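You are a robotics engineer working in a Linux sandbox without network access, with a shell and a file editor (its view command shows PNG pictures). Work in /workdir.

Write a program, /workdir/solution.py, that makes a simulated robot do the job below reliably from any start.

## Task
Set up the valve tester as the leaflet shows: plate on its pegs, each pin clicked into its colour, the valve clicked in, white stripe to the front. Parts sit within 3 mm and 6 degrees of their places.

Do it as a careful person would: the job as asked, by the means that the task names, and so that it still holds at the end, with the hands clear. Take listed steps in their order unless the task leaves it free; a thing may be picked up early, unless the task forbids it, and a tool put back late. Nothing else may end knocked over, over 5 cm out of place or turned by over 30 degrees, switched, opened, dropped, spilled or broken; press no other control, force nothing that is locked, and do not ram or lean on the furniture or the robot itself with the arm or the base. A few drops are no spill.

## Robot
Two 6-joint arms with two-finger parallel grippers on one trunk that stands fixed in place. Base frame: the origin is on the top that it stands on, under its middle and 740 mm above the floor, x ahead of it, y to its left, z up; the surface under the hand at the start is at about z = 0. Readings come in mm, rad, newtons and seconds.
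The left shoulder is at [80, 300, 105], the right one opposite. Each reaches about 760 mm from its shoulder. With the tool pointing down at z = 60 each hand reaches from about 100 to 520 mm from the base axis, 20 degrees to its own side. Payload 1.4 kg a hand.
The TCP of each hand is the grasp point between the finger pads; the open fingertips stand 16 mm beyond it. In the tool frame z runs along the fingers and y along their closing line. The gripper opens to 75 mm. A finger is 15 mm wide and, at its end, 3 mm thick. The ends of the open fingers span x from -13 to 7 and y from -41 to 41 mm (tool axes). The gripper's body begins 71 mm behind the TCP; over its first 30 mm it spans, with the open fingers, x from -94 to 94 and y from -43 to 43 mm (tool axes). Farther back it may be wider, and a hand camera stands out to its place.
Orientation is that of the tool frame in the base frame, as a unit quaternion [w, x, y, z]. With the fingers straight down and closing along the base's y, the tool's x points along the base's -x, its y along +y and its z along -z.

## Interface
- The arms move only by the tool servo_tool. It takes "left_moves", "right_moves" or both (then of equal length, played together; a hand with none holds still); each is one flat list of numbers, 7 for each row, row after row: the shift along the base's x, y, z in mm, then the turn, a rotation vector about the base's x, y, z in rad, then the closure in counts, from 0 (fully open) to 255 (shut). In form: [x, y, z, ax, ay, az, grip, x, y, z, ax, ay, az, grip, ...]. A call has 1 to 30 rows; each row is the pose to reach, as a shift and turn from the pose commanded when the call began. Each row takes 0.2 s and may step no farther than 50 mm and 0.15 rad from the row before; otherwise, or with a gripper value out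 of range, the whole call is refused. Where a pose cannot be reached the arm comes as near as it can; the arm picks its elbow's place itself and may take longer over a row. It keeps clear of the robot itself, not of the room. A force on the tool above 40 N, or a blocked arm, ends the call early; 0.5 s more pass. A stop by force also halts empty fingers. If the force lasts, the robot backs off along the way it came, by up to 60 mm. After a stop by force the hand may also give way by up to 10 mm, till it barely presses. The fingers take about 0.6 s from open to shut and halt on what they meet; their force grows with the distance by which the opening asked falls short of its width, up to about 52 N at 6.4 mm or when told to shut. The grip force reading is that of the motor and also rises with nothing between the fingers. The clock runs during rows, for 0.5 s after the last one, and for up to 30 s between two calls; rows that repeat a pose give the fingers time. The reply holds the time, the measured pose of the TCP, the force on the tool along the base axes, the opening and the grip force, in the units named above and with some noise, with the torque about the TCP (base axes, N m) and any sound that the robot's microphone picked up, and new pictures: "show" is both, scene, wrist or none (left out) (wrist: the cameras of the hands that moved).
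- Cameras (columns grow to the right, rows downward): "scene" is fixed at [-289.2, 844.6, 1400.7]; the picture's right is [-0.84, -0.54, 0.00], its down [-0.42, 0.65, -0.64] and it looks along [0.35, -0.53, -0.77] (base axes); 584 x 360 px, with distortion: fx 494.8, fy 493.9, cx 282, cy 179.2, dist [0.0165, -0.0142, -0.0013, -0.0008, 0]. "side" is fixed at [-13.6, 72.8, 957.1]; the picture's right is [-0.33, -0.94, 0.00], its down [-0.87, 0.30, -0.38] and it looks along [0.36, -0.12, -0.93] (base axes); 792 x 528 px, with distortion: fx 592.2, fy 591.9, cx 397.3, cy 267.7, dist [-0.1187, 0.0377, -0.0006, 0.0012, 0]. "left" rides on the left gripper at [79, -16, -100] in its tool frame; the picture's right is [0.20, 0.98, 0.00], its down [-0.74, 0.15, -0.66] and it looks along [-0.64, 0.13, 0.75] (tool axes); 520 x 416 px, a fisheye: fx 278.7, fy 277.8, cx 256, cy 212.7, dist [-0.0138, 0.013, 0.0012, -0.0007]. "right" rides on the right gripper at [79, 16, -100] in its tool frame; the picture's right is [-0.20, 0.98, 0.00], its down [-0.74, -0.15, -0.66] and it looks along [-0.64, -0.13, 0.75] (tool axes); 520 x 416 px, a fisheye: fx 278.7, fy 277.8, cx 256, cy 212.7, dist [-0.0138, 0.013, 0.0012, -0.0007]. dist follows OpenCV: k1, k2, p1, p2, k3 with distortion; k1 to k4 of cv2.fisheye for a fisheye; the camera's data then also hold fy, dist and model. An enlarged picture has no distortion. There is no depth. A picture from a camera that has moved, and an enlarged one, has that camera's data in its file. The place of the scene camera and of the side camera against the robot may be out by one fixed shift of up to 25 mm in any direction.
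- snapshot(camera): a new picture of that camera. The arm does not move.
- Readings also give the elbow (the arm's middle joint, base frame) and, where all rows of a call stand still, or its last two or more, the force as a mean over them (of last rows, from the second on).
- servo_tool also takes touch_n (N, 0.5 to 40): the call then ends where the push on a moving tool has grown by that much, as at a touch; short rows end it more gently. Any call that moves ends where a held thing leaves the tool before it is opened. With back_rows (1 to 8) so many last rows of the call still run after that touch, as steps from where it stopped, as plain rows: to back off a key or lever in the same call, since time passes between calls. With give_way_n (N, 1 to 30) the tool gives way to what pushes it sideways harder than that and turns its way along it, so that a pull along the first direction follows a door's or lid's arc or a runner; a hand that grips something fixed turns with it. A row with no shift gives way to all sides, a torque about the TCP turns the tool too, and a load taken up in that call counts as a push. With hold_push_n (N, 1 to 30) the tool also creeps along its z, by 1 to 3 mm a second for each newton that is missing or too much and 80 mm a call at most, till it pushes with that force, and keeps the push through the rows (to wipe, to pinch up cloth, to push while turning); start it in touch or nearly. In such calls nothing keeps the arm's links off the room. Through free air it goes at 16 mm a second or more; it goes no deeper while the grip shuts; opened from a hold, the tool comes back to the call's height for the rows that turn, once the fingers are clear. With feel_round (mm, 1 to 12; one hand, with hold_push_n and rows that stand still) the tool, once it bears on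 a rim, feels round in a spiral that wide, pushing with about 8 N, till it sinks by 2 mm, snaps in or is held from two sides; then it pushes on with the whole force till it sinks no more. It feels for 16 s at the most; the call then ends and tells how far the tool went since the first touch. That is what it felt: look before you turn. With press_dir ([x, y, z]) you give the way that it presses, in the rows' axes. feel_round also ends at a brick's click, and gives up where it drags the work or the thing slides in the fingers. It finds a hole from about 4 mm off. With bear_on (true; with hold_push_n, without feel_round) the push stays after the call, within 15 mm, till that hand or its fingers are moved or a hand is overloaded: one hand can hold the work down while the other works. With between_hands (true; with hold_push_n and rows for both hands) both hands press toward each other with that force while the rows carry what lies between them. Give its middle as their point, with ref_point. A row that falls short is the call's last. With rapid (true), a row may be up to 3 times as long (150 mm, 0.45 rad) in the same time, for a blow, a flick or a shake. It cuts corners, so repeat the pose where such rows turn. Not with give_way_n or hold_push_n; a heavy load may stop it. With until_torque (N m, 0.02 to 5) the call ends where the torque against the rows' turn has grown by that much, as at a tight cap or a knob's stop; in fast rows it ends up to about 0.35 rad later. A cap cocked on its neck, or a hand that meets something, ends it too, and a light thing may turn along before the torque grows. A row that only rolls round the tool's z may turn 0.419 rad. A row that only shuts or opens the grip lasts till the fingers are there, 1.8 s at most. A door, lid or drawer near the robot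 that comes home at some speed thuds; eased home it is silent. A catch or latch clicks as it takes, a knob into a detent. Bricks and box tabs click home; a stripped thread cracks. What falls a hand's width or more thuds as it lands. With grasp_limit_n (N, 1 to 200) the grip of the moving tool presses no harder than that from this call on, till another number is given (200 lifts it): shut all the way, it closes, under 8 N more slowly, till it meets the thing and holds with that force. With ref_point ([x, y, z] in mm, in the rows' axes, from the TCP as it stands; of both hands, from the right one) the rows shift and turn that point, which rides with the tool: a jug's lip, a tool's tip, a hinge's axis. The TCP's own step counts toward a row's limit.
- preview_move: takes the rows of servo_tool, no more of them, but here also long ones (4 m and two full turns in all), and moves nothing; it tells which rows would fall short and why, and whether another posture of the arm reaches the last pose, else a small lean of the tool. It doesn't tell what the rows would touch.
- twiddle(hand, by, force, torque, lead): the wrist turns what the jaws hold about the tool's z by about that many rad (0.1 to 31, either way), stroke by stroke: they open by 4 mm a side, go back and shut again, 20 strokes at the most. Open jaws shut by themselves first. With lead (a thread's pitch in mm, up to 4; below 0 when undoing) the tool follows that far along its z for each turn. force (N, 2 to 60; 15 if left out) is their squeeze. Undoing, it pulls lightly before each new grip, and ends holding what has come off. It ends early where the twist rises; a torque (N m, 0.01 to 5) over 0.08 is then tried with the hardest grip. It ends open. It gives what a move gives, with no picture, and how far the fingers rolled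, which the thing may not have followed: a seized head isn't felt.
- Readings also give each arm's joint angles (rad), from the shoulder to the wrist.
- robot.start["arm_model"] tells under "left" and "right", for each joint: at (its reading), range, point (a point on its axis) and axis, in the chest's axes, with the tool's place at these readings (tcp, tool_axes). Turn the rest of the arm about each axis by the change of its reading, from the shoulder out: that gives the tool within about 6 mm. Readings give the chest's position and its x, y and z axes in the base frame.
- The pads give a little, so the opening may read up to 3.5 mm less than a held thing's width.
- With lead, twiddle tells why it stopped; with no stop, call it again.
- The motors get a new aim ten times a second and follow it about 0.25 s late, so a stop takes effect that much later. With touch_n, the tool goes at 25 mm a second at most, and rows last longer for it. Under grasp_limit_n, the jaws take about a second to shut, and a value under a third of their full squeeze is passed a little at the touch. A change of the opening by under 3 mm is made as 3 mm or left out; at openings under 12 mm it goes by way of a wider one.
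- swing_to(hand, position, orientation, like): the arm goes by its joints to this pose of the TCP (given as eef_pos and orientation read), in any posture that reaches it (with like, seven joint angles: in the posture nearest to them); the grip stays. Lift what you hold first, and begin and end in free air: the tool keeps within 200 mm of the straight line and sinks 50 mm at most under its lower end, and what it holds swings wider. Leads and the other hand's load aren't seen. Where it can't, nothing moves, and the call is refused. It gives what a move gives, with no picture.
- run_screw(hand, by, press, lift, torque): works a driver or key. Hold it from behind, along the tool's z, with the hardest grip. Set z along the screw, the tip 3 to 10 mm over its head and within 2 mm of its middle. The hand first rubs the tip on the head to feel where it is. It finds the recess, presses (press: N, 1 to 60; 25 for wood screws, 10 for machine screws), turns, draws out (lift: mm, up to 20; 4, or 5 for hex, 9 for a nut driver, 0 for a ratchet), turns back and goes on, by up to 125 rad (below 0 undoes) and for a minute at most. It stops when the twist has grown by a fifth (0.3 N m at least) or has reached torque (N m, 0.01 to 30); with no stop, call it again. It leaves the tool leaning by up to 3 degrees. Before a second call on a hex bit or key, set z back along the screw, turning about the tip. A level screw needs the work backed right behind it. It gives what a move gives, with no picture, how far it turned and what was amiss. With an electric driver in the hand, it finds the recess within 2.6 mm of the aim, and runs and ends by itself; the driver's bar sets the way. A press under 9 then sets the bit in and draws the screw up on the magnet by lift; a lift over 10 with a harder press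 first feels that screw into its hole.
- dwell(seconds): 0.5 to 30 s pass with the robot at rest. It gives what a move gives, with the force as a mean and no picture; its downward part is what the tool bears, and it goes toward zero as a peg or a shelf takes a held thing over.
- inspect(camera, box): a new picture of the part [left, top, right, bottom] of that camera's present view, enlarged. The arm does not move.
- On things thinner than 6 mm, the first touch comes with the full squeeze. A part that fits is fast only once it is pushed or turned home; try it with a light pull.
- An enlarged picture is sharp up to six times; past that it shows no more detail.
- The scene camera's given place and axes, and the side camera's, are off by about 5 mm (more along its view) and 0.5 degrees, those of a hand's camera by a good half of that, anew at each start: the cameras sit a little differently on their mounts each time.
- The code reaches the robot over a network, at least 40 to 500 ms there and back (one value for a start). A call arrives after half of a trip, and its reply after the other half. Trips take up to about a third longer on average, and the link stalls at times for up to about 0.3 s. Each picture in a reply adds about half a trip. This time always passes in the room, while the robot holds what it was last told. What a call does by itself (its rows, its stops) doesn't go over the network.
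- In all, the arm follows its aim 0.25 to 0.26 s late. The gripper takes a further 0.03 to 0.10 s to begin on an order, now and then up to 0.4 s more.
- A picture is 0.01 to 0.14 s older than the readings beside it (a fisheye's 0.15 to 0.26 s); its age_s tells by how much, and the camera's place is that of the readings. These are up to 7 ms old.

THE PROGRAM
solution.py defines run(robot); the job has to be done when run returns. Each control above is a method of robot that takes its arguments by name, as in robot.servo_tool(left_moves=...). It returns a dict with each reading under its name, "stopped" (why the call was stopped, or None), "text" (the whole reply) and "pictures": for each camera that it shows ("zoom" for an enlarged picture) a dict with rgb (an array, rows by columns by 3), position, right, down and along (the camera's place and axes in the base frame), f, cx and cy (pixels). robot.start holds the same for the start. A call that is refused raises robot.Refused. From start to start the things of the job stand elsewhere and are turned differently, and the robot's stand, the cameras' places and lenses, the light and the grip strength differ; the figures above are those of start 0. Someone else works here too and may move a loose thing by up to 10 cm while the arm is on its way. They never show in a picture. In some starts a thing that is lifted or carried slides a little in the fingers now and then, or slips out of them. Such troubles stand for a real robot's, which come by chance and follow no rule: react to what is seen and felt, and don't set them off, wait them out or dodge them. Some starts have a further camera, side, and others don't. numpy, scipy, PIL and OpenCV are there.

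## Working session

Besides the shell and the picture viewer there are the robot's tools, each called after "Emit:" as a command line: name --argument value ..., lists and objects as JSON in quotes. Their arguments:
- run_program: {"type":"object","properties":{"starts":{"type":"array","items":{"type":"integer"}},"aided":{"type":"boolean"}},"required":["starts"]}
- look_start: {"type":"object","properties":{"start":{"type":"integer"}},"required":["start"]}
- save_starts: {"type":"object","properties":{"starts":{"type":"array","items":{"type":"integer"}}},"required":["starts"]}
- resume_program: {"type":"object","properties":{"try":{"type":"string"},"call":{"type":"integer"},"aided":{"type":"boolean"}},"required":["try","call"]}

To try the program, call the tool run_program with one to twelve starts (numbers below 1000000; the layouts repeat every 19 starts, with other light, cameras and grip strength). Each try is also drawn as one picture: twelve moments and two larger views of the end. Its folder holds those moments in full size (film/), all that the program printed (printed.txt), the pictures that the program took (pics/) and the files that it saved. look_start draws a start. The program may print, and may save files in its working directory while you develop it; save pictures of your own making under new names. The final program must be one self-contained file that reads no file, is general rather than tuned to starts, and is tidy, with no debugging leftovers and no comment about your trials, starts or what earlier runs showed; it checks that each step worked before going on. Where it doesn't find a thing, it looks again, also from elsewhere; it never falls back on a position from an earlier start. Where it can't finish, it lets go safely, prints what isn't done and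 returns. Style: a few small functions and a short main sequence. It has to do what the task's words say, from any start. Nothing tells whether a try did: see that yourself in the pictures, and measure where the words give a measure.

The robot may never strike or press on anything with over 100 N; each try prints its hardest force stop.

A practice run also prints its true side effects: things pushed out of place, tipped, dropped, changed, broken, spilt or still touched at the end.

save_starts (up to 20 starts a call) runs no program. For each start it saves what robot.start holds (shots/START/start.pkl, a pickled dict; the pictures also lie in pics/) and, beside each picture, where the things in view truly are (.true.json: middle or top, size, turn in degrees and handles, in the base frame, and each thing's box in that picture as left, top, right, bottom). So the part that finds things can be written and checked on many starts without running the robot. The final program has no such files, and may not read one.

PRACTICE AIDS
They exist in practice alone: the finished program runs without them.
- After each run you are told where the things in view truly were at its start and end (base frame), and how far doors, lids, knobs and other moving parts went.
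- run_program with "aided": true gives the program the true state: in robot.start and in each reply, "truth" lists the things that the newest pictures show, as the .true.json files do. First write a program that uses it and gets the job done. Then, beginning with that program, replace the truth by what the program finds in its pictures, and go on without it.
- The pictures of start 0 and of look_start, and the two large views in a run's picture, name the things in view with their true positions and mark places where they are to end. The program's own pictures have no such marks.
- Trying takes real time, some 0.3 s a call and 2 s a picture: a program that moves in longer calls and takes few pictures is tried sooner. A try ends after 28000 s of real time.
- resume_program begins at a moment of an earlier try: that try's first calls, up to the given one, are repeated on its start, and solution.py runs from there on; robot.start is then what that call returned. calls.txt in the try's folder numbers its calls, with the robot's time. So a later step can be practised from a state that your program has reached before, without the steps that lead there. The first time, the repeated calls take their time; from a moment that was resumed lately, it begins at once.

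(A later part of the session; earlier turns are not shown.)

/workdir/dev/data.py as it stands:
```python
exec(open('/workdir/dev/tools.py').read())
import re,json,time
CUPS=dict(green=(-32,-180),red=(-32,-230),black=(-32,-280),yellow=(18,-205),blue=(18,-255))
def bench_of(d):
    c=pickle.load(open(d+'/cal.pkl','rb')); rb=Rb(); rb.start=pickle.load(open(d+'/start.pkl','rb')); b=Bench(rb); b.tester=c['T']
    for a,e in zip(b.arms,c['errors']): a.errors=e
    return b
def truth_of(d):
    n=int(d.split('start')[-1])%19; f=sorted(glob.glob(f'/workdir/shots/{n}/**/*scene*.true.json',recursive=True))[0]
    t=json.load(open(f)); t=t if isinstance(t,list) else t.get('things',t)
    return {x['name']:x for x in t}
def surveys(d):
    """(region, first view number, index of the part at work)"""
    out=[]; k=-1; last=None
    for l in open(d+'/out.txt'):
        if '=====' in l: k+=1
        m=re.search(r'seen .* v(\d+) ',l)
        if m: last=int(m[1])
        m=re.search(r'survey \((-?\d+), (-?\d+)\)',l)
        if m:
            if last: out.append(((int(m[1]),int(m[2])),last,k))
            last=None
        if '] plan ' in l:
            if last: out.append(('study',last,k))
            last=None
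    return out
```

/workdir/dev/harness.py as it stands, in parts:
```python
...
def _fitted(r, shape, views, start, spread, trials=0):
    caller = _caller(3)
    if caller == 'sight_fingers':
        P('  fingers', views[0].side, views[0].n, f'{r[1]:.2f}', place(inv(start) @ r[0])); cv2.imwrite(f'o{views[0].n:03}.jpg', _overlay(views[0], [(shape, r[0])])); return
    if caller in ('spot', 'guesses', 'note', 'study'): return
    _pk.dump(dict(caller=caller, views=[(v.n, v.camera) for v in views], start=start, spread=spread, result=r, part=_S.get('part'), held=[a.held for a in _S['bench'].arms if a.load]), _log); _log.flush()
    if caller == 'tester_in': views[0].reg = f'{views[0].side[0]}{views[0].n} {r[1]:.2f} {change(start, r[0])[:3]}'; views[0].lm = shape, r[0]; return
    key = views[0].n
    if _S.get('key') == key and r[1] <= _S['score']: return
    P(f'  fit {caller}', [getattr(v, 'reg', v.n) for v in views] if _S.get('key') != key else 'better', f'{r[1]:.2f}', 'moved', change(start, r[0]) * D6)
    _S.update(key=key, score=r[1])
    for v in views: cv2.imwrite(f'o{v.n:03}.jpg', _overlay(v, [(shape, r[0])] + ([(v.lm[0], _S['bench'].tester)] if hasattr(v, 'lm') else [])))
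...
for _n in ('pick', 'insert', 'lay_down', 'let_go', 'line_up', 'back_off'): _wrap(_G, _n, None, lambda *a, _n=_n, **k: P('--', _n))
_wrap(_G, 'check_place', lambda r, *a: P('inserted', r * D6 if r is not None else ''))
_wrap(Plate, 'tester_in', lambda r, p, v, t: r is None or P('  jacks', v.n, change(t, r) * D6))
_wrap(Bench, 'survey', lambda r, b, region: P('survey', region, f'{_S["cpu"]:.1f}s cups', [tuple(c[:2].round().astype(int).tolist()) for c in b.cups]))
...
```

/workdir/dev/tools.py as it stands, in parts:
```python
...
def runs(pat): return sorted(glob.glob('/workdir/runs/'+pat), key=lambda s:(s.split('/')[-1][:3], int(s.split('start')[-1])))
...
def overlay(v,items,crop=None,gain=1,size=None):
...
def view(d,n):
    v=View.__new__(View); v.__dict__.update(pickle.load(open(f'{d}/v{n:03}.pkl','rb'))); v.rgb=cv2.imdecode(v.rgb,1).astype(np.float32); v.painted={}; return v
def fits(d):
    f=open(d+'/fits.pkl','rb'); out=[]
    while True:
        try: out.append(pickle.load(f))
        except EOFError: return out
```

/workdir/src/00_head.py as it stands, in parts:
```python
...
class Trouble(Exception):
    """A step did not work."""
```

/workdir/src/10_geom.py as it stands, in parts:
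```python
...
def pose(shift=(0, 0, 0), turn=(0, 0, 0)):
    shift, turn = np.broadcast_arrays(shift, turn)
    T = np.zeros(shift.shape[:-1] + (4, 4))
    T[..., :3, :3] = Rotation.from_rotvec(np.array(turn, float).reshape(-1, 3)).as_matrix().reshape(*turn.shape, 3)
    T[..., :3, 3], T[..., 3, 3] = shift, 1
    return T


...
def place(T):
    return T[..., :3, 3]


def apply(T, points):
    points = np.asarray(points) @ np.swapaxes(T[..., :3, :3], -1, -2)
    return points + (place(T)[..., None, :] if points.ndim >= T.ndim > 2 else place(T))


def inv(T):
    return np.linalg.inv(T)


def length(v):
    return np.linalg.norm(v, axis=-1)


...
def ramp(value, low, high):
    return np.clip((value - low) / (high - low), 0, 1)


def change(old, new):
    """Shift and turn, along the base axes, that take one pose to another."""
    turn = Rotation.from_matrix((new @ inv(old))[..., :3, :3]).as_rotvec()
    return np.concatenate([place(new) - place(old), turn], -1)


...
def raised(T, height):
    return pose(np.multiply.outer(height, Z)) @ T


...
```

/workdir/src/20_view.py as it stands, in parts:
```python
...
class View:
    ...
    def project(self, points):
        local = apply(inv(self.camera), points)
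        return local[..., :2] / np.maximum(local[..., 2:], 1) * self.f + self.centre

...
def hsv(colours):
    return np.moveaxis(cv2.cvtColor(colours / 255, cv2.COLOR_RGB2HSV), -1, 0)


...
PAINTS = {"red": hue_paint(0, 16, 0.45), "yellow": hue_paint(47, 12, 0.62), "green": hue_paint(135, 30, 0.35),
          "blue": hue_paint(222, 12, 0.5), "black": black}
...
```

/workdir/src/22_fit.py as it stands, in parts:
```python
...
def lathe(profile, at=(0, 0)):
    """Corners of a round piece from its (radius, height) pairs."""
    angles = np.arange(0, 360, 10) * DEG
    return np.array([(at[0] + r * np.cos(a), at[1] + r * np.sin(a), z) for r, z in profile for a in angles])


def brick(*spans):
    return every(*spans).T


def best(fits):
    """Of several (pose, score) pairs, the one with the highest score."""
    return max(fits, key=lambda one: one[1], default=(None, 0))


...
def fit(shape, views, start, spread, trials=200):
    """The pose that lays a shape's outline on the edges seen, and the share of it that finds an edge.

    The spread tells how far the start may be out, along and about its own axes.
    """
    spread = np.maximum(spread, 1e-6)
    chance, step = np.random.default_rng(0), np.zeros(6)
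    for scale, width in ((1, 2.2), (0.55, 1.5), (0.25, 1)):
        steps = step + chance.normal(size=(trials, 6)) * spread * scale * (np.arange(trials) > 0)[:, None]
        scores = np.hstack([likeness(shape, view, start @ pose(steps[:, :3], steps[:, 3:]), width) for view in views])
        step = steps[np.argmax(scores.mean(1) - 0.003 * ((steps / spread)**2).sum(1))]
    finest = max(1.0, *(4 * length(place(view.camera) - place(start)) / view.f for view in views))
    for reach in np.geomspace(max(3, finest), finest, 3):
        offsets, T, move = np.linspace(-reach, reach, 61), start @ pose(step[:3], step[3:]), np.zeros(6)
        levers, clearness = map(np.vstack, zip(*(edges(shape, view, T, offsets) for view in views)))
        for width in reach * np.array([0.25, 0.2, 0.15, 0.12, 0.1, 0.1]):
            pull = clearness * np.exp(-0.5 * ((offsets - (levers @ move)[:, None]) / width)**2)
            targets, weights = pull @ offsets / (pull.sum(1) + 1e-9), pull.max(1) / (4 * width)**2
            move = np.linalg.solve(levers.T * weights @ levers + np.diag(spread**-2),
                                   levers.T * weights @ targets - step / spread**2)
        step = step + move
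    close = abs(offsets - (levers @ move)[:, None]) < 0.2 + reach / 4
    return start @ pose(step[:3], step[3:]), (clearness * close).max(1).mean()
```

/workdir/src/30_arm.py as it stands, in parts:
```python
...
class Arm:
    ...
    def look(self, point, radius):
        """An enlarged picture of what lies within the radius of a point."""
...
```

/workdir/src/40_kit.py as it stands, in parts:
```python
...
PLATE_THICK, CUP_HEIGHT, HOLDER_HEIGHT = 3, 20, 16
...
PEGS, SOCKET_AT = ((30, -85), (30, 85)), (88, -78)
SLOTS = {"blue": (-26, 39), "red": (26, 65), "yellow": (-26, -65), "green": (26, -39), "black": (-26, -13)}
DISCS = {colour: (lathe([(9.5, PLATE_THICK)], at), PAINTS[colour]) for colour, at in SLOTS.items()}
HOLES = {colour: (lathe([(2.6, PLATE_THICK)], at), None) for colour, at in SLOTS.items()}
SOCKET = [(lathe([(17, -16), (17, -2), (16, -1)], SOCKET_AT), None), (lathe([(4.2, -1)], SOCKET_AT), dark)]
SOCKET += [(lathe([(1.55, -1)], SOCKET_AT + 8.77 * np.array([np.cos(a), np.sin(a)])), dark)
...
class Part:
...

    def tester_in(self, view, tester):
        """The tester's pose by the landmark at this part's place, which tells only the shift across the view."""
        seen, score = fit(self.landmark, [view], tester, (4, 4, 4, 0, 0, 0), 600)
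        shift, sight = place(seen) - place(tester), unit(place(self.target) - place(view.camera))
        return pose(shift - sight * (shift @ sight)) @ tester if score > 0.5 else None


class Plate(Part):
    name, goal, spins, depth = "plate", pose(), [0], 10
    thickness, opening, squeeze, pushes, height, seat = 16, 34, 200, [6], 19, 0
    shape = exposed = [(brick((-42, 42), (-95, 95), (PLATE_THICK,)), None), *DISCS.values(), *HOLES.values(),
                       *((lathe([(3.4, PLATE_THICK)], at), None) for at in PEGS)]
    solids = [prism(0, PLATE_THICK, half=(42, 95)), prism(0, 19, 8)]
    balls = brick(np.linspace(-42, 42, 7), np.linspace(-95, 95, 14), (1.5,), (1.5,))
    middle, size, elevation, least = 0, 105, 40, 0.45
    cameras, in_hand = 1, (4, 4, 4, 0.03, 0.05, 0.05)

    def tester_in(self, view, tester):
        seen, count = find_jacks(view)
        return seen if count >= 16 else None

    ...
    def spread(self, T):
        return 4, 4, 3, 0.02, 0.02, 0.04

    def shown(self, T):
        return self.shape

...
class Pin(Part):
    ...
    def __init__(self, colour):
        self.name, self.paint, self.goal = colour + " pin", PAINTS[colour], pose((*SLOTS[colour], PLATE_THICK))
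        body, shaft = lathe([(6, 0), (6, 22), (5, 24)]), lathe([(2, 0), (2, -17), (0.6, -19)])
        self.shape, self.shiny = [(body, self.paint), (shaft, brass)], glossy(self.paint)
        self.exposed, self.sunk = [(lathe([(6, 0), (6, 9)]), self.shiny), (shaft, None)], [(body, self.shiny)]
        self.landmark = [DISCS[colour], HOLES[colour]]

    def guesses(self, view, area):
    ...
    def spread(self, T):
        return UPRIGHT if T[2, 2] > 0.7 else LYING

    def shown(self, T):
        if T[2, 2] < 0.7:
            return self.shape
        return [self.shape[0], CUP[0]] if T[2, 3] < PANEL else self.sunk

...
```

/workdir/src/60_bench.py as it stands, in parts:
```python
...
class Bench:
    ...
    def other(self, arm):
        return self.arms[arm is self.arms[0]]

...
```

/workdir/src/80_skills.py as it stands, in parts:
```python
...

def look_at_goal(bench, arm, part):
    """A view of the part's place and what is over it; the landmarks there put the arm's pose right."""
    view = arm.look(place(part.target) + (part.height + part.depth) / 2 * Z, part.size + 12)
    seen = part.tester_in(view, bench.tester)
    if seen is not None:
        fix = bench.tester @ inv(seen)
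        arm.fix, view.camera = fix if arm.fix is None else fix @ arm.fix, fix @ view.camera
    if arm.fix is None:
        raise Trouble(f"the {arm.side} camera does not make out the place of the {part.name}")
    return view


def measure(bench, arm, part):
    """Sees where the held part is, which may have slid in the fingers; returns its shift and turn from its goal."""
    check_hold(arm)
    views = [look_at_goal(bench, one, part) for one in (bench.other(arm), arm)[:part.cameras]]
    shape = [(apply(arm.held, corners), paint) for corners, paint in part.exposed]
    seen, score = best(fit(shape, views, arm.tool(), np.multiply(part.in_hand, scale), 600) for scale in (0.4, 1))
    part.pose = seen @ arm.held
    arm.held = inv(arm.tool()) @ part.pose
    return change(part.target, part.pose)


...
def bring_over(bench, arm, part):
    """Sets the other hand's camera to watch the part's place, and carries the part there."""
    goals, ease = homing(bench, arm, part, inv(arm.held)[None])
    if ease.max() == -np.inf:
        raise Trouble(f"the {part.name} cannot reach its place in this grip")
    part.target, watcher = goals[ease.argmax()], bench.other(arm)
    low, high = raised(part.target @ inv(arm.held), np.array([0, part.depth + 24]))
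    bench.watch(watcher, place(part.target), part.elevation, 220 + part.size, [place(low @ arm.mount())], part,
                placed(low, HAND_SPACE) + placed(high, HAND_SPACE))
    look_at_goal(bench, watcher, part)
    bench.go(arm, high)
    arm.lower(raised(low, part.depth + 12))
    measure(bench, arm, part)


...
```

View /workdir/tmp/a.png

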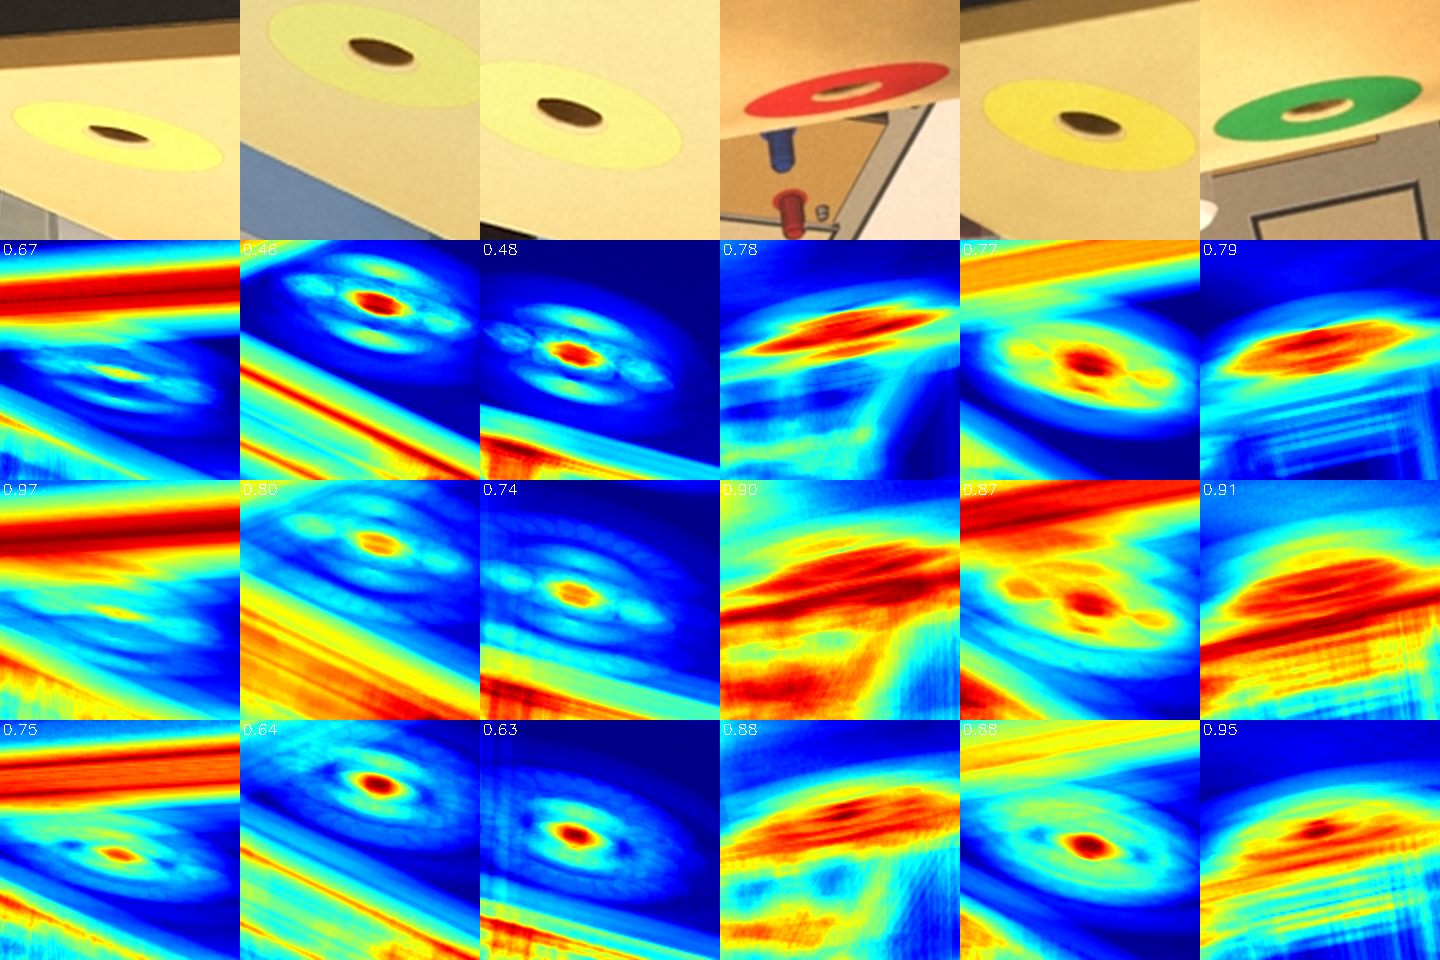

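```bash
cd /workdir && cat > tmp/t20.py <<'E'
exec(open('/workdir/dev/data.py').read())
rng=np.random.default_rng(0); tot={}
def lemon(c):
    h,s,_=hsv(c); return ramp(h,36,58)*ramp(h,85,70)*ramp(s,.2,.35)
def two(k,v,T,hole,n):
    disc=(DISCS[k][0],lemon if k=='yellow' else PAINTS[k])
    plain=[(DISCS[k][0],None),HOLES[k]]
    return best(fit(plain,[v],fit([disc]+hole,[v],T,(s,s,s,0,0,0),600)[0],(.8,.8,.8,0,0,0)) for s in n)
for d in runs('017*'):
    b=bench_of(d); first=set()
    for f in fits(d):
        if f['caller']!='tester_in' or 'pin' not in f['part']: continue
        k=f['part'].split()[0]; v=view(d,f['views'][0][0]); v.camera=f['views'][0][1]
        if (k,v.side) in first and f['result'][1]>.51 or v.n in(208,206): continue
        first.add((k,v.side)); c0=np.r_[SLOTS[k],3]
        ref=best(fit([(DISCS[k][0],None),HOLES[k]],[v],f['start']@pose(rng.normal(size=3)*4),(1,1,1,0,0,0),200) for _ in range(40))
        o=f'{d[-3:]} {k[:3]} {v.side[0]}{v.n} {ref[1]:.2f}'; bad=False
        for m,(hole,n) in dict(disc=([],[4]),both=([HOLES[k]],[4]),disc2=([],[2.5,5])).items():
            R=[two(k,v,ref[0]@pose(rng.normal(size=3)*3),hole,n) for _ in range(6)]
            e=np.array([length(v.project(apply(T,c0))-v.project(apply(ref[0],c0)))*length(apply(T,c0)-place(v.camera))/v.f for T,s in R])
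            o+=f' | {m} {(e<.5).sum()} {np.median([s for _,s in R]):.2f} wrong {[round(float(s),2) for (_,s),x in zip(R,e) if x>.5]}'; tot[m]=tot.get(m,0)+(e<.5).sum(); bad|=(e>.5).any()
        if bad or k=='yellow': print(o,flush=True)
print(tot)
E
python3 tmp/t20.py
```

```text
114 blu r35 0.62 | disc 0 0.95 wrong [0.95, 0.7, 0.95, 0.49, 0.95, 0.95] | both 0 0.95 wrong [0.95, 0.95, 0.62, 0.64, 0.95, 0.95] | disc2 1 0.95 wrong [0.95, 0.95, 0.95, 0.95, 0.95]
114 red l169 0.97 | disc 5 0.97 wrong [0.97] | both 5 0.96 wrong [0.89] | disc2 6 0.96 wrong []
114 red r171 0.86 | disc 0 0.99 wrong [0.99, 0.99, 0.99, 0.99, 0.99, 0.99] | both 0 0.99 wrong [0.99, 0.98, 0.99, 0.99, 0.99, 0.99] | disc2 0 0.99 wrong [0.99, 0.99, 0.99, 0.99, 0.99, 0.99]
114 yel l182 0.85 | disc 6 0.87 wrong [] | both 6 0.88 wrong [] | disc2 6 0.88 wrong []
114 yel l183 0.90 | disc 6 0.90 wrong [] | both 6 0.90 wrong [] | disc2 6 0.90 wrong []
114 yel r186 0.98 | disc 6 0.96 wrong [] | both 6 0.96 wrong [] | disc2 6 0.97 wrong []
114 gre l197 0.59 | disc 0 0.99 wrong [0.99, 0.97, 0.99, 0.99, 0.35, 0.99] | both 0 0.95 wrong [0.99, 0.89, 0.99, 0.97, 0.79, 0.93] | disc2 0 0.99 wrong [0.99, 0.99, 0.99, 0.99, 0.99, 0.99]
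117 yel l178 0.95 | disc 5 0.94 wrong [0.34] | both 6 0.94 wrong [] | disc2 6 0.94 wrong []
117 yel r180 0.99 | disc 6 0.99 wrong [] | both 6 0.99 wrong [] | disc2 6 0.99 wrong []
117 gre l189 0.60 | disc 0 0.99 wrong [0.99, 0.99, 0.99, 0.99, 0.99, 0.99] | both 0 0.99 wrong [0.99, 0.99, 0.99, 0.99, 1.0, 0.99] | disc2 0 0.99 wrong [0.99, 0.99, 0.99, 0.99, 0.99, 0.99]
119 red r163 0.72 | disc 0 0.97 wrong [0.97, 0.97, 0.97, 0.97, 0.97, 0.97] | both 0 0.97 wrong [0.97, 0.97, 0.97, 0.97, 0.97, 0.97] | disc2 0 0.97 wrong [0.97, 0.97, 0.97, 0.97, 0.97, 0.97]
119 yel l172 0.83 | disc 5 0.84 wrong [0.19] | both 6 0.82 wrong [] | disc2 6 0.84 wrong []
119 yel l173 0.89 | disc 0 0.35 wrong [0.4, 0.29, 0.36, 0.35, 0.39, 0.34] | both 0 0.42 wrong [0.41, 0.44, 0.36, 0.32, 0.42, 0.43] | disc2 1 0.41 wrong [0.41, 0.29, 0.41, 0.37, 0.76]
119 yel l174 0.92 | disc 5 0.91 wrong [0.15] | both 6 0.89 wrong [] | disc2 6 0.90 wrong []
119 yel l179 0.79 | disc 0 0.28 wrong [0.26, 0.3, 0.32, 0.22, 0.4, 0.23] | both 4 0.79 wrong [0.41, 0.36] | disc2 1 0.28 wrong [0.32, 0.27, 0.23, 0.29, 0.24]
119 yel l180 0.79 | disc 1 0.24 wrong [0.27, 0.18, 0.17, 0.24, 0.24] | both 6 0.79 wrong [] | disc2 1 0.24 wrong [0.23, 0.13, 0.14, 0.25, 0.24]
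119 gre l185 1.00 | disc 5 0.99 wrong [0.52] | both 6 0.99 wrong [] | disc2 6 1.00 wrong []
{'disc': np.int64(152), 'both': np.int64(165), 'disc2': np.int64(160)}
```

```bash
cd /workdir && cat > tmp/t20.py <<'E'
exec(open('/workdir/dev/data.py').read())
rng=np.random.default_rng(0); tot={}
def grid(sh,v,T):
    g=np.arange(-8,9,4); starts=pose(brick(g,g,(0,))@v.camera[:3,:3].T)@T
    return sorted([fit(sh,[v],S,(1.5,1.5,1.5,0,0,0),100) for S in starts],key=lambda r:-r[1])
for d in runs('017*')+runs('015*')[:5]:
    b=bench_of(d); first=set()
    for f in fits(d):
        if f['caller'] not in('tester_in','register') or ('pin' not in f['part'] and f['part']!='valve'): continue
        k=f['part'].split()[0]; v=view(d,f['views'][0][0]); v.camera=f['views'][0][1]
        if (k,v.side) in first and (f['result'][1]>.51 or k!='yellow') or v.n in(208,206): continue
        first.add((k,v.side)); c0=np.r_[SLOTS[k],3] if k!='valve' else np.r_[SOCKET_AT,-1]
        o=f'{d[-3:]} {k[:3]} {v.side[0]}{v.n}'; t=time.time(); C=[]
        for sh in ([[(DISCS[k][0],None),HOLES[k]],[DISCS[k],HOLES[k]]] if k!='valve' else [SOCKET]):
            R=grid(sh,v,f['start']); px=np.array([v.project(apply(T,c0)) for T,s in R]); e=length(px-px[0])*length(apply(R[0][0],c0)-place(v.camera))/v.f
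            o+=f' | {R[0][1]:.2f} n{(e<.7).sum()} next {max([s for (_,s),x in zip(R,e) if x>.7],default=0):.2f}'; C.append(px[0])
        print(o,f'd{length(C[0]-C[-1]):.1f}px {time.time()-t:.1f}s',flush=True)
E
python3 tmp/t20.py
```

```text
114 blu l33 | 0.99 n3 next 0.89 | 0.99 n3 next 0.89 d2.0px 0.9s
114 blu r35 | 0.95 n4 next 0.49 | 0.97 n6 next 0.31 d0.1px 1.4s
114 red l169 | 0.97 n3 next 0.89 | 0.87 n2 next 0.83 d3.4px 1.2s
114 red r171 | 0.99 n1 next 0.75 | 0.99 n2 next 0.73 d0.6px 1.3s
114 yel l182 | 0.88 n2 next 0.54 | 0.54 n2 next 0.44 d1.3px 1.1s
114 yel l183 | 0.90 n2 next 0.50 | 0.60 n2 next 0.28 d1.5px 1.1s
114 yel r186 | 0.96 n5 next 0.52 | 0.86 n5 next 0.39 d1.1px 1.3s
114 gre l197 | 0.99 n2 next 0.66 | 0.99 n2 next 0.82 d0.2px 1.1s
114 gre r199 | 0.99 n1 next 0.74 | 0.99 n3 next 0.55 d0.1px 1.2s
114 bla l209 | 1.00 n2 next 0.48 | 0.91 n2 next 0.70 d0.1px 1.1s
114 bla r211 | 0.95 n2 next 0.55 | 0.95 n4 next 0.41 d0.0px 1.3s
114 val l220 | 0.94 n4 next 0.35 d0.0px 2.4s
114 val r222 | 0.54 n5 next 0.26 d0.0px 2.6s
117 blu l34 | 1.00 n3 next 0.56 | 1.00 n3 next 0.87 d0.0px 1.1s
117 blu r36 | 1.00 n4 next 0.52 | 1.00 n6 next 0.35 d0.8px 1.3s
117 red l167 | 1.00 n1 next 0.74 | 1.00 n2 next 0.82 d1.5px 1.1s
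117 red r169 | 0.97 n1 next 0.65 | 0.94 n3 next 0.48 d0.1px 1.3s
117 yel l178 | 0.93 n3 next 0.61 | 0.93 n3 next 0.56 d1.5px 1.1s
117 yel r180 | 0.99 n3 next 0.53 | 0.88 n3 next 0.42 d0.2px 1.2s
117 gre l189 | 0.99 n1 next 0.60 | 0.99 n2 next 0.55 d1.8px 0.9s
117 gre r191 | 0.99 n1 next 0.53 | 1.00 n3 next 0.53 d0.2px 1.3s
117 bla l204 | 0.99 n1 next 0.90 | 0.96 n1 next 0.89 d0.2px 1.0s
117 bla r210 | 0.68 n1 next 0.59 | 0.66 n1 next 0.63 d0.4px 1.3s
117 val l215 | 0.97 n5 next 0.36 d0.0px 1.9s
117 val r217 | 0.63 n5 next 0.34 d0.0px 2.2s
119 blu l36 | 1.00 n3 next 0.67 | 1.00 n3 next 0.59 d0.1px 1.1s
119 blu r38 | 1.00 n4 next 0.42 | 1.00 n6 next 0.26 d0.0px 1.5s
119 red l161 | 1.00 n2 next 0.85 | 1.00 n3 next 0.33 d0.0px 1.2s
119 red r163 | 0.98 n2 next 0.67 | 0.97 n4 next 0.39 d0.1px 2.0s
119 yel l172 | 0.78 n1 next 0.46 | 0.50 n1 next 0.28 d0.3px 0.7s
119 yel l173 | 0.85 n1 next 0.52 | 0.50 n1 next 0.37 d2.6px 0.8s
119 yel l174 | 0.90 n3 next 0.31 | 0.59 n1 next 0.21 d2.7px 1.0s
119 yel l179 | 0.75 n1 next 0.54 | 0.43 n1 next 0.24 d0.7px 1.0s
119 yel l180 | 0.75 n1 next 0.49 | 0.50 n1 next 0.39 d0.3px 1.1s
119 gre l185 | 0.93 n2 next 0.92 | 0.94 n2 next 0.89 d0.1px 1.1s
119 gre r187 | 0.98 n3 next 0.52 | 0.99 n6 next 0.32 d0.2px 1.3s
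119 bla l196 | 1.00 n1 next 0.81 | 0.72 n1 next 0.67 d3.2px 1.1s
119 bla r198 | 0.96 n2 next 0.63 | 0.95 n5 next 0.38 d0.0px 1.1s
119 val l207 | 0.93 n6 next 0.35 d0.0px 2.2s
119 val r209 | 0.74 n4 next 0.33 d0.0px 2.7s
```

```bash
cd /workdir && cat > tmp/t24.py <<'E'
exec(open('/workdir/dev/data.py').read())
def grid(sh,v,T):
    g=np.arange(-8,9,4); starts=pose(brick(g,g,(0,))@v.camera[:3,:3].T)@T
    return sorted([fit(sh,[v],S,(1.5,1.5,1.5,0,0,0),100) for S in starts],key=lambda r:-r[1])
ims=[]
for r,ns in (('119',(185,196)),('114',(33,169))):
    d=f'runs/017_start{r}'
    for f in fits(d):
        if f['caller']=='tester_in' and f['views'][0][0] in ns:
            v=view(d,f['views'][0][0]); v.camera=f['views'][0][1]; k=f['part'].split()[0]; c0=np.r_[SLOTS[k],3]; sh=[(DISCS[k][0],None),HOLES[k]]
            R=grid(sh,v,f['start']); px=np.array([v.project(apply(T,c0)) for T,s in R]); e=length(px-px[0])*length(apply(R[0][0],c0)-place(v.camera))/v.f
            j=np.argmax(e>.7); print([(round(float(s),2),round(float(x),1)) for (T,s),x in zip(R[:7],e)],v.f,length(apply(R[0][0],c0)-place(v.camera)))
            ims.append(np.vstack([overlay(v,[(sh,R[i][0])],crop=(apply(R[0][0],c0),12),size=380) for i in (0,j)]))
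cv2.imwrite('tmp/a.png',np.hstack(ims))
E
python3 tmp/t24.py
```

```text
[(0.93, 0.0), (0.93, 0.2), (0.92, 1.7), (0.91, 1.6), (0.51, 3.4), (0.51, 3.5), (0.47, 16.2)] 1279.1 256.1369703850489
[(1.0, 0.0), (0.81, 0.9), (0.43, 11.6), (0.43, 4.1), (0.42, 7.3), (0.41, 3.9), (0.41, 10.6)] 1444.8 290.73791714653646
[(0.99, 0.0), (0.99, 0.4), (0.89, 0.7), (0.89, 1.0), (0.47, 3.0), (0.41, 4.3), (0.38, 4.7)] 1247.7 255.1390350644878
[(0.97, 0.0), (0.97, 0.4), (0.89, 1.1), (0.87, 0.4), (0.85, 1.1), (0.57, 11.8), (0.53, 11.5)] 1229.8 253.96835994254508
```

View /workdir/tmp/a.png

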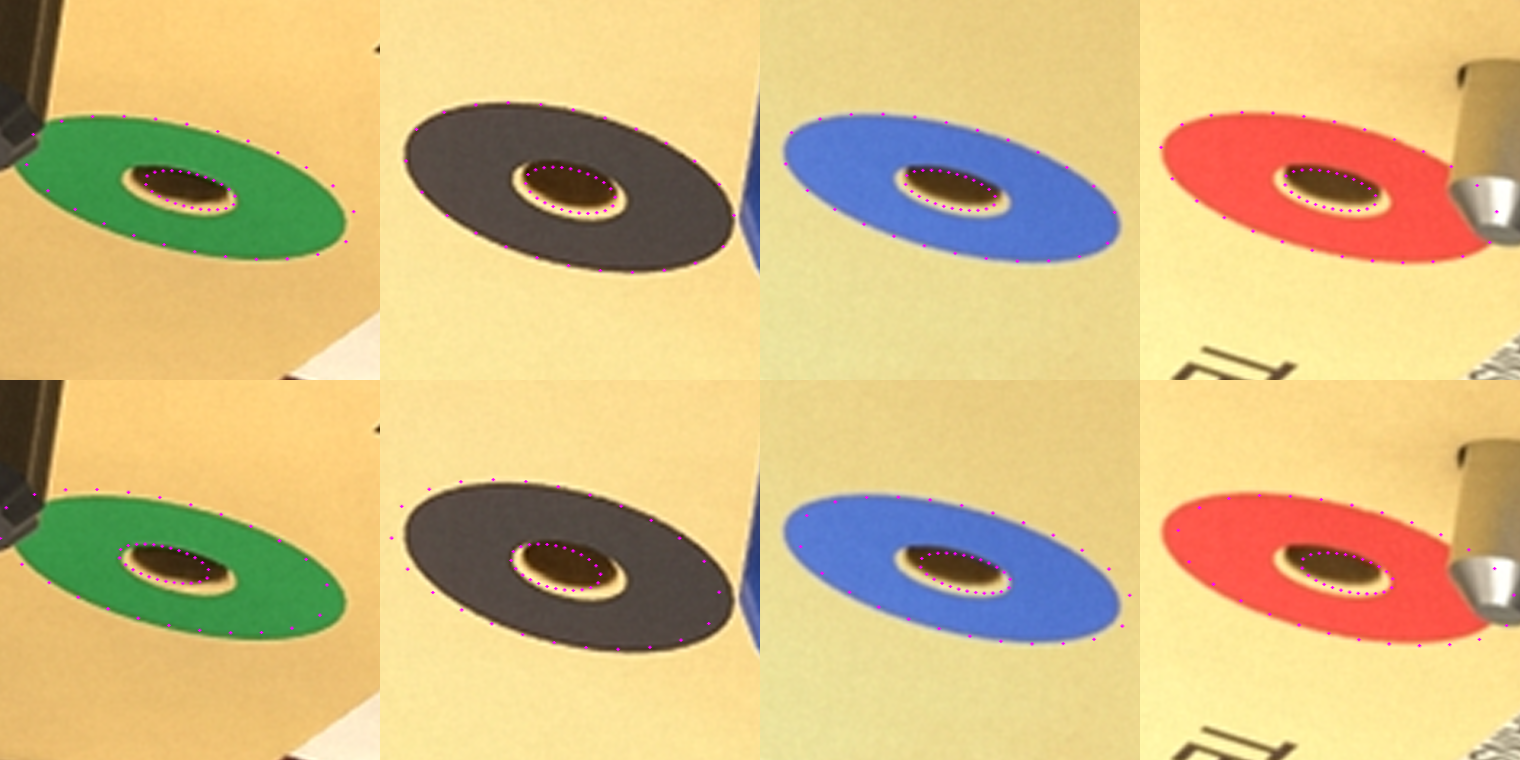

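```bash
cd /workdir && cat > tmp/t20.py <<'E'
exec(open('/workdir/dev/data.py').read())
rng=np.random.default_rng(0); tot={}
def grid(sh,v,T):
    g=np.arange(-8,9,4); starts=pose(brick(g,g,(0,))@v.camera[:3,:3].T)@T
    return sorted([fit(sh,[v],S,(1.5,1.5,1.5,0,0,0),100) for S in starts],key=lambda r:-r[1])
ring=lambda r,k:(lathe([(r,3)],SLOTS[k]),None)
for d in runs('017*'):
    b=bench_of(d); first=set()
    for f in fits(d):
        if f['caller'] not in('tester_in','register') or ('pin' not in f['part']): continue
        k=f['part'].split()[0]; v=view(d,f['views'][0][0]); v.camera=f['views'][0][1]
        if (k,v.side) in first and (f['result'][1]>.51 or k!='yellow') or v.n in(208,206,210): continue
        first.add((k,v.side)); c0=np.r_[SLOTS[k],3]
        o=f'{d[-3:]} {k[:3]} {v.side[0]}{v.n}'; t=time.time(); C=[]
        for sh in ([ring(9.5,k)],[ring(9.5,k),ring(3.2,k)],[ring(9.5,k),ring(3.2,k),ring(2.5,k)]):
            R=grid(sh,v,f['start']); R2=fit([ring(9.5,k)],[v],R[0][0],(.7,.7,.7,0,0,0),50)
            px=np.array([v.project(apply(T,c0)) for T,s in R+[R2]]); sc=length(apply(R[0][0],c0)-place(v.camera))/v.f; e=length(px-px[0])*sc
            o+=f' | {R[0][1]:.2f} n{(e[:-1]<.4).sum()} nx {max([s for (_,s),x in zip(R,e) if x>.4],default=0):.2f} fin {R2[1]:.2f} {e[-1]:.1f}'; C.append(px[-1]*sc)
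        print(o,length(np.array(C)-C[-1]).round(1),flush=True)
E
python3 tmp/t20.py
```

```text
114 blu l33 | 0.83 n1 nx 0.60 fin 0.99 0.7 | 0.99 n3 nx 0.74 fin 0.99 0.1 | 0.99 n5 nx 0.56 fin 0.99 0.1 [0.2 0.  0. ]
114 blu r35 | 0.95 n2 nx 0.51 fin 0.95 0.0 | 0.97 n4 nx 0.47 fin 0.95 0.1 | 0.98 n6 nx 0.53 fin 0.95 0.1 [0.5 0.6 0. ]
114 red l169 | 0.95 n1 nx 0.59 fin 0.95 0.1 | 0.99 n3 nx 0.91 fin 0.95 0.1 | 0.99 n3 nx 0.89 fin 0.99 0.1 [0.4 0.  0. ]
114 red r171 | 0.99 n1 nx 0.73 fin 0.99 0.0 | 0.99 n1 nx 0.76 fin 0.99 0.0 | 0.99 n1 nx 0.80 fin 0.99 0.1 [0. 0. 0.]
114 yel l182 | 0.77 n2 nx 0.48 fin 0.77 0.0 | 0.80 n2 nx 0.56 fin 0.77 0.0 | 0.85 n2 nx 0.61 fin 0.72 0.1 [0.3 0.3 0. ]
114 yel l183 | 0.80 n1 nx 0.39 fin 0.80 0.1 | 0.80 n1 nx 0.49 fin 0.80 0.1 | 0.86 n2 nx 0.82 fin 0.80 0.0 [0.3 0.4 0. ]
114 yel r186 | 0.97 n2 nx 0.46 fin 0.97 0.0 | 0.96 n5 nx 0.52 fin 0.97 0.1 | 0.96 n6 nx 0.52 fin 0.97 0.0 [0. 0. 0.]
114 gre l197 | 0.99 n1 nx 0.35 fin 0.99 0.0 | 0.99 n3 nx 0.43 fin 0.99 0.0 | 0.99 n5 nx 0.73 fin 0.99 0.0 [0.4 0.  0. ]
114 gre r199 | 0.99 n1 nx 0.77 fin 0.99 0.0 | 0.99 n1 nx 0.78 fin 0.99 0.0 | 0.99 n1 nx 0.81 fin 0.99 0.0 [0. 0. 0.]
114 bla l209 | 1.00 n2 nx 0.43 fin 1.00 0.0 | 1.00 n2 nx 0.50 fin 1.00 0.0 | 0.99 n2 nx 0.63 fin 1.00 0.0 [0.6 0.6 0. ]
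114 bla r211 | 0.96 n2 nx 0.55 fin 0.95 0.0 | 0.97 n3 nx 0.58 fin 0.96 0.1 | 0.98 n4 nx 0.58 fin 0.96 0.1 [0.1 0.3 0. ]
117 blu l34 | 0.99 n1 nx 0.44 fin 0.99 0.0 | 0.99 n2 nx 0.59 fin 0.99 0.0 | 1.00 n3 nx 0.86 fin 0.99 0.0 [0. 0. 0.]
117 blu r36 | 0.97 n1 nx 0.55 fin 0.97 0.0 | 1.00 n3 nx 0.51 fin 0.97 0.0 | 1.00 n5 nx 0.54 fin 0.97 0.0 [0. 0. 0.]
117 red l167 | 0.57 n1 nx 0.57 fin 0.55 0.1 | 0.99 n1 nx 0.78 fin 0.99 0.0 | 1.00 n3 nx 0.83 fin 0.99 0.1 [7.2 0.4 0. ]
117 red r169 | 0.96 n1 nx 0.71 fin 0.96 0.0 | 0.97 n2 nx 0.62 fin 0.96 0.0 | 0.98 n3 nx 0.67 fin 0.96 0.0 [0.2 0.  0. ]
117 yel l178 | 0.90 n1 nx 0.55 fin 0.90 0.0 | 0.90 n2 nx 0.57 fin 0.89 0.0 | 0.93 n3 nx 0.71 fin 0.90 0.0 [0.  0.4 0. ]
117 yel r180 | 0.98 n1 nx 0.50 fin 0.98 0.0 | 0.99 n3 nx 0.54 fin 0.98 0.0 | 0.99 n5 nx 0.56 fin 0.98 0.0 [0.3 0.3 0. ]
117 gre l189 | 0.53 n1 nx 0.53 fin 0.47 0.2 | 0.99 n1 nx 0.62 fin 0.99 0.0 | 0.98 n1 nx 0.87 fin 0.99 0.0 [5.7 0.  0. ]
117 gre r191 | 0.99 n1 nx 0.50 fin 0.99 0.0 | 1.00 n2 nx 0.52 fin 0.99 0.0 | 1.00 n2 nx 0.57 fin 0.99 0.0 [0.3 0.  0. ]
117 bla l204 | 1.00 n1 nx 0.72 fin 1.00 0.1 | 0.99 n1 nx 0.78 fin 1.00 0.0 | 0.99 n2 nx 0.81 fin 1.00 0.1 [0.4 0.4 0. ]
119 blu l36 | 0.99 n2 nx 0.41 fin 0.99 0.0 | 0.99 n3 nx 0.65 fin 0.99 0.0 | 1.00 n3 nx 0.90 fin 0.99 0.0 [0.4 0.  0. ]
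119 blu r38 | 0.99 n2 nx 0.43 fin 0.99 0.0 | 1.00 n4 nx 0.41 fin 0.99 0.0 | 1.00 n4 nx 0.45 fin 0.99 0.0 [0. 0. 0.]
119 red l161 | 1.00 n1 nx 0.49 fin 1.00 0.0 | 1.00 n2 nx 0.50 fin 1.00 0.0 | 0.98 n3 nx 0.80 fin 1.00 0.1 [0.3 0.  0. ]
119 red r163 | 0.96 n1 nx 0.69 fin 0.96 0.0 | 0.97 n2 nx 0.62 fin 0.96 0.0 | 0.98 n3 nx 0.62 fin 0.96 0.0 [0. 0. 0.]
119 yel l172 | 0.42 n1 nx 0.39 fin 0.44 0.1 | 0.63 n1 nx 0.37 fin 0.65 0.1 | 0.77 n3 nx 0.75 fin 0.65 0.1 [1. 0. 0.]
119 yel l173 | 0.78 n1 nx 0.62 fin 0.78 0.0 | 0.69 n1 nx 0.49 fin 0.78 0.1 | 0.77 n1 nx 0.58 fin 0.78 0.0 [0.  0.1 0. ]
119 yel l174 | 0.85 n1 nx 0.35 fin 0.84 0.0 | 0.74 n2 nx 0.33 fin 0.85 0.1 | 0.87 n2 nx 0.83 fin 0.85 0.1 [0.2 0.3 0. ]
119 yel l179 | 0.58 n1 nx 0.44 fin 0.57 0.1 | 0.55 n1 nx 0.38 fin 0.65 0.1 | 0.72 n1 nx 0.69 fin 0.60 0.5 [17.3  0.2  0. ]
119 yel l180 | 0.57 n1 nx 0.40 fin 0.58 0.1 | 0.53 n1 nx 0.34 fin 0.53 0.1 | 0.79 n2 nx 0.69 fin 0.59 0.3 [0.2 0.4 0. ]
119 gre l185 | 0.80 n1 nx 0.55 fin 0.88 0.3 | 0.99 n3 nx 0.68 fin 0.99 0.0 | 1.00 n3 nx 0.90 fin 0.99 0.1 [1.  0.4 0. ]
119 gre r187 | 0.99 n1 nx 0.53 fin 0.99 0.0 | 0.99 n3 nx 0.48 fin 0.99 0.0 | 1.00 n5 nx 0.50 fin 0.99 0.2 [0.5 0.5 0. ]
119 bla l196 | 1.00 n1 nx 0.45 fin 1.00 0.0 | 1.00 n1 nx 0.74 fin 1.00 0.0 | 1.00 n3 nx 0.79 fin 1.00 0.0 [0.  0.1 0. ]
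119 bla r198 | 0.97 n2 nx 0.73 fin 0.97 0.0 | 0.98 n2 nx 0.56 fin 0.97 0.0 | 0.98 n5 nx 0.63 fin 0.97 0.0 [0.2 0.3 0. ]
```

```bash
cd /workdir && python3 - <<'E'
def sub(f,a,b,n=1):
    s=open(f).read(); assert s.count(a)>=1,(f,a); open(f,'w').write(s.replace(a,b,n))
f='src/22_fit.py'
sub(f,"""    chance, step = np.random.default_rng(0), np.zeros(6)
    for scale, width in ((1, 2.2), (0.55, 1.5), (0.25, 1)):
""","""    chance, step, coarsest = np.random.default_rng(0), np.zeros(6), min(spread[:3].max(), 3)
    for scale, width in ((1, 0.73 * coarsest), (0.55, coarsest / 2), (0.25, coarsest / 3)):
""")
sub(f,"np.geomspace(max(3, finest), finest, 3)","np.geomspace(max(coarsest, finest), finest, 3)")
f='src/40_kit.py'
sub(f,'''    def tester_in(self, view, tester):
        """The tester's pose by the landmark at this part's place, which tells only the shift across the view."""
        seen, score = fit(self.landmark, [view], tester, (4, 4, 4, 0, 0, 0), 600)
''','''    def tester_in(self, view, tester, reach):
        """The tester's pose by the landmark at this part's place, which tells only the shift across the view."""
        steps = np.arange(-reach, reach + 1, 3)
        starts = pose(brick(steps, steps, (0,)) @ view.camera[:3, :3].T) @ tester
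        seen, score = best(fit(self.landmark, [view], T, (1.5, 1.5, 1.5, 0, 0, 0), 100) for T in starts)
''')
sub(f,"    def tester_in(self, view, tester):","    def tester_in(self, view, tester, reach):")
sub(f,"        self.landmark = [DISCS[colour], HOLES[colour]]\n","        self.landmark = [(lathe([(radius, PLATE_THICK)], SLOTS[colour]), None) for radius in (9.5, 3.2, 2.5)]\n")
sub(f,"if score > 0.5 else None","if score > self.least + 0.17 else None")
sub(f,'''HOLES = {colour: (lathe([(2.6, PLATE_THICK)], at), None) for colour, at in SLOTS.items()}
''','')
sub(f,'''DISCS = {colour: (lathe([(9.5, PLATE_THICK)], at), PAINTS[colour]) for colour, at in SLOTS.items()}
''','')
sub(f,'''None), *DISCS.values(), *HOLES.values(),
                       *((lathe([(3.4, PLATE_THICK)], at), None) for at in PEGS)]''','''None),
                       *((lathe([(9.5, PLATE_THICK)], at), PAINTS[colour]) for colour, at in SLOTS.items()),
                       *((lathe([(2.6, PLATE_THICK)], at), None) for at in SLOTS.values()),
                       *((lathe([(3.4, PLATE_THICK)], at), None) for at in PEGS)]''')
f='src/80_skills.py'
s=open(f).read(); i=s.index('def look_at_goal'); j=s.index('def measure')
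open(f,'w').write(s[:i]+'''def look_at_goal(arm, part):
    return arm.look(place(part.target) + (part.height + part.depth) / 2 * Z, part.size + 12)


def take_bearings(bench, arm, part):
    """A view of the part's place and what is over it; the landmarks there put the arm's pose right."""
    view = look_at_goal(arm, part)
    seen = part.tester_in(view, bench.tester, 9 if arm.fix is None else 1.5)
    if seen is not None:
        fix = bench.tester @ inv(seen)
        arm.fix, view.camera = fix if arm.fix is None else fix @ arm.fix, fix @ view.camera
    if arm.fix is None:
        raise Trouble(f"the {arm.side} camera does not make out the place of the {part.name}")
    return view


'''+s[j:])
sub(f,"    views = [look_at_goal(bench, one, part) for one in (bench.other(arm), arm)[:part.cameras]]\n    shape","    views = [take_bearings(bench, one, part) for one in (bench.other(arm), arm)[:part.cameras]]\n    shape")
sub(f,"    look_at_goal(bench, watcher, part)","    take_bearings(bench, watcher, part)")
sub(f,"[look_at_goal(bench, one, part) for","[look_at_goal(one, part) for")
f='dev/harness.py'
sub(f,"lambda r, p, v, t: r is None","lambda r, p, v, t, reach: r is None")
sub(f,"    _pk.dump(dict(caller=caller,","    if caller == 'tester_in' and r[1] <= getattr(views[0], 'top', 0): return\n    if caller == 'tester_in': views[0].top = r[1]; start = _S['bench'].tester\n    _pk.dump(dict(caller=caller,")
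E
cat > tmp/t20.py <<'E'
exec(open('/workdir/dev/data.py').read())
def grid(sh,v,T,g=np.arange(-8,9,4)):
    starts=pose(brick(g,g,(0,))@v.camera[:3,:3].T)@T
    return sorted([fit(sh,[v],S,(1.5,1.5,1.5,0,0,0),100) for S in starts],key=lambda r:-r[1])
for d in runs('017*'):
    b=bench_of(d); first=set(); o=d[-3:]
    for f in fits(d):
        if f['caller'] not in('tester_in','register'): continue
        p=[q for q in b.parts if q.name==f['part']][0]; k=p.name[:3]; v=view(d,f['views'][0][0]); v.camera=f['views'][0][1]
        if (k,v.side) in first and (f['result'][1]>.51 or k!='yel') or v.n in(208,206,210): continue
        first.add((k,v.side)); c0=place(p.goal)
        R=grid(p.landmark,v,f['start']); px=np.array([v.project(apply(T,c0)) for T,s in R]); e=length(px-px[0])*length(apply(R[0][0],c0)-place(v.camera))/v.f
        o+=f' | {k} {v.side[0]}{v.n} {R[0][1]:.2f} n{(e<.4).sum()} {max([s for (_,s),x in zip(R,e) if x>.4],default=0):.2f}'
    print(o,flush=True)
E
cat > tmp/t21.py <<'E'
exec(open('/workdir/dev/data.py').read())
rng=np.random.default_rng(0)
for d in runs(sys.argv[1]+'*'):
    seen=set(); b=bench_of(d); out=d[-3:]
    for f in fits(d):
        if f['caller'] not in('measure','check_place') or f['views'][0][0] in seen: continue
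        seen.add(f['views'][0][0]); V=[]; p=[q for q in b.parts if q.name==f['part']][0]
        for n,c in f['views']: v=view(d,n); v.camera=c; V.append(v)
        if f['caller']=='check_place':
            G=b.tester@p.goal; T,s=best(fit(p.shown(T),V,T,(1.5,1.5,2,.02,.02,.03)) for T in raised(G,np.array([0,5]))); out+=f' [{s:.2f} {change(G,T)[:3].round(1)}]'; continue
        held=f['held'][0]; sh=[(apply(held,c),q) for c,q in p.exposed]; R=[]
        for i in range(4):
            st=f['start']@pose(rng.normal(size=3)*(2,.7,2)*(i>0),rng.normal(size=3)*(.01,.04,.01)*(i>0))
            R.append(best(fit(sh,V,st,np.multiply(p.in_hand,sc),600) for sc in (.4,1)))
        T,s=best(R); tips=np.array([apply(r[0]@held,(0,0,-p.depth)) for r in R]); tip=apply(T@held,(0,0,-p.depth))
        out+=f' | {p.name[:3]} {s:.2f} {length(tips-tip).max():.1f}'
    print(out,flush=True)
E
python3 tmp/t20.py > tmp/f1.txt & python3 tmp/t21.py 017; wait; cat tmp/f1.txt
```

```text
114 | pla 0.82 0.7 | pla 0.76 0.9 | pla 0.78 2.6 [0.87 [-0.6 -0.6  0.7]] | blu 0.65 1.2 | blu 0.66 0.2 | blu 0.68 0.1 | blu 0.67 0.1 [0.47 [ 0.3 -0.  -0.2]] | red 0.83 0.2 | red 0.83 0.1 | red 0.83 0.2 [0.75 [-0.5  0.6 -0.5]] | yel 0.69 1.9 | yel 0.69 0.3 [0.63 [-1.3 -0.9  0.5]] | gre 0.69 1.1 | gre 0.74 0.2 [0.65 [ 0.1 -0.2 -0.6]] | bla 0.73 0.5 | bla 0.75 0.8 [0.68 [-0.3  0.5 -0.3]] | val 0.63 0.2 | val 0.65 0.2 | val 0.65 0.3 [0.58 [ 0.3 -0.7 -0.6]]
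117 | pla 0.82 0.4 | pla 0.84 0.6 | pla 0.83 0.3 | pla 0.82 0.9 [0.87 [-0.1 -0.2 -0.1]] | blu 0.69 0.8 | blu 0.68 0.7 [0.47 [ 0.4  0.2 -0.2]] | red 0.78 0.3 | red 0.75 0.4 [0.67 [ 0.  -0.  -0.4]] | yel 0.75 0.5 | yel 0.75 0.1 [0.70 [ 0.1  0.1 -0.5]] | gre 0.69 0.2 | gre 0.71 0.3 [0.66 [ 0.3  0.2 -0.3]] | bla 0.57 4.3 | bla 0.56 3.6 [0.55 [0.5 0.1 0.6]] | val 0.68 0.2 | val 0.68 0.2 | val 0.64 0.1 | val 0.65 0.1 [0.62 [-0.2 -0.4  0.6]]
119 | pla 0.81 0.5 | pla 0.83 0.5 | pla 0.84 0.5 | pla 0.82 1.1 | pla 0.81 0.6 | pla 0.78 0.7 [0.80 [-0.3 -0.4  0.1]] | blu 0.66 0.1 | blu 0.68 0.2 [0.47 [ 0.1 -0.1 -0.7]] | red 0.77 0.1 | red 0.73 0.1 [0.64 [-0.4 -0.   0. ]] | gre 0.66 0.1 | gre 0.66 0.1 [0.65 [-0.5 -0.1 -0. ]] | bla 0.74 0.2 | bla 0.76 0.3 [0.71 [ 0.1 -0.2 -0.1]] | val 0.62 0.3 | val 0.65 0.2 [0.64 [ 0.6 -0.9  0.3]]
114 | blu l33 0.99 n5 0.55 | blu r35 0.97 n8 0.53 | red l169 0.98 n2 0.91 | red r171 0.99 n4 0.97 | yel l182 0.86 n3 0.82 | yel l183 0.88 n2 0.76 | yel r186 0.96 n7 0.52 | gre l197 0.99 n4 0.83 | gre r199 0.99 n3 0.93 | bla l209 0.99 n5 0.99 | bla r211 0.98 n6 0.60 | val l220 0.94 n4 0.35 | val r222 0.54 n4 0.27
117 | blu l34 1.00 n5 0.62 | blu r36 1.00 n8 0.56 | red l167 1.00 n5 0.69 | red r169 0.98 n5 0.69 | yel l178 0.92 n3 0.86 | yel r180 0.99 n8 0.55 | gre l189 0.99 n4 0.78 | gre r191 1.00 n8 0.55 | bla l204 0.98 n5 0.64 | val l215 0.97 n5 0.38 | val r217 0.63 n4 0.60
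119 | blu l36 1.00 n3 0.82 | blu r38 1.00 n7 0.46 | red l161 1.00 n4 0.72 | red r163 0.98 n4 0.65 | yel l172 0.78 n3 0.75 | yel l173 0.80 n2 0.58 | yel l174 0.85 n2 0.80 | yel l179 0.82 n1 0.75 | yel l180 0.78 n2 0.74 | gre l185 1.00 n4 0.59 | gre r187 1.00 n8 0.53 | bla l196 1.00 n6 0.51 | bla r198 0.98 n7 0.56 | val l207 0.92 n5 0.34 | val r209 0.74 n4 0.35
```

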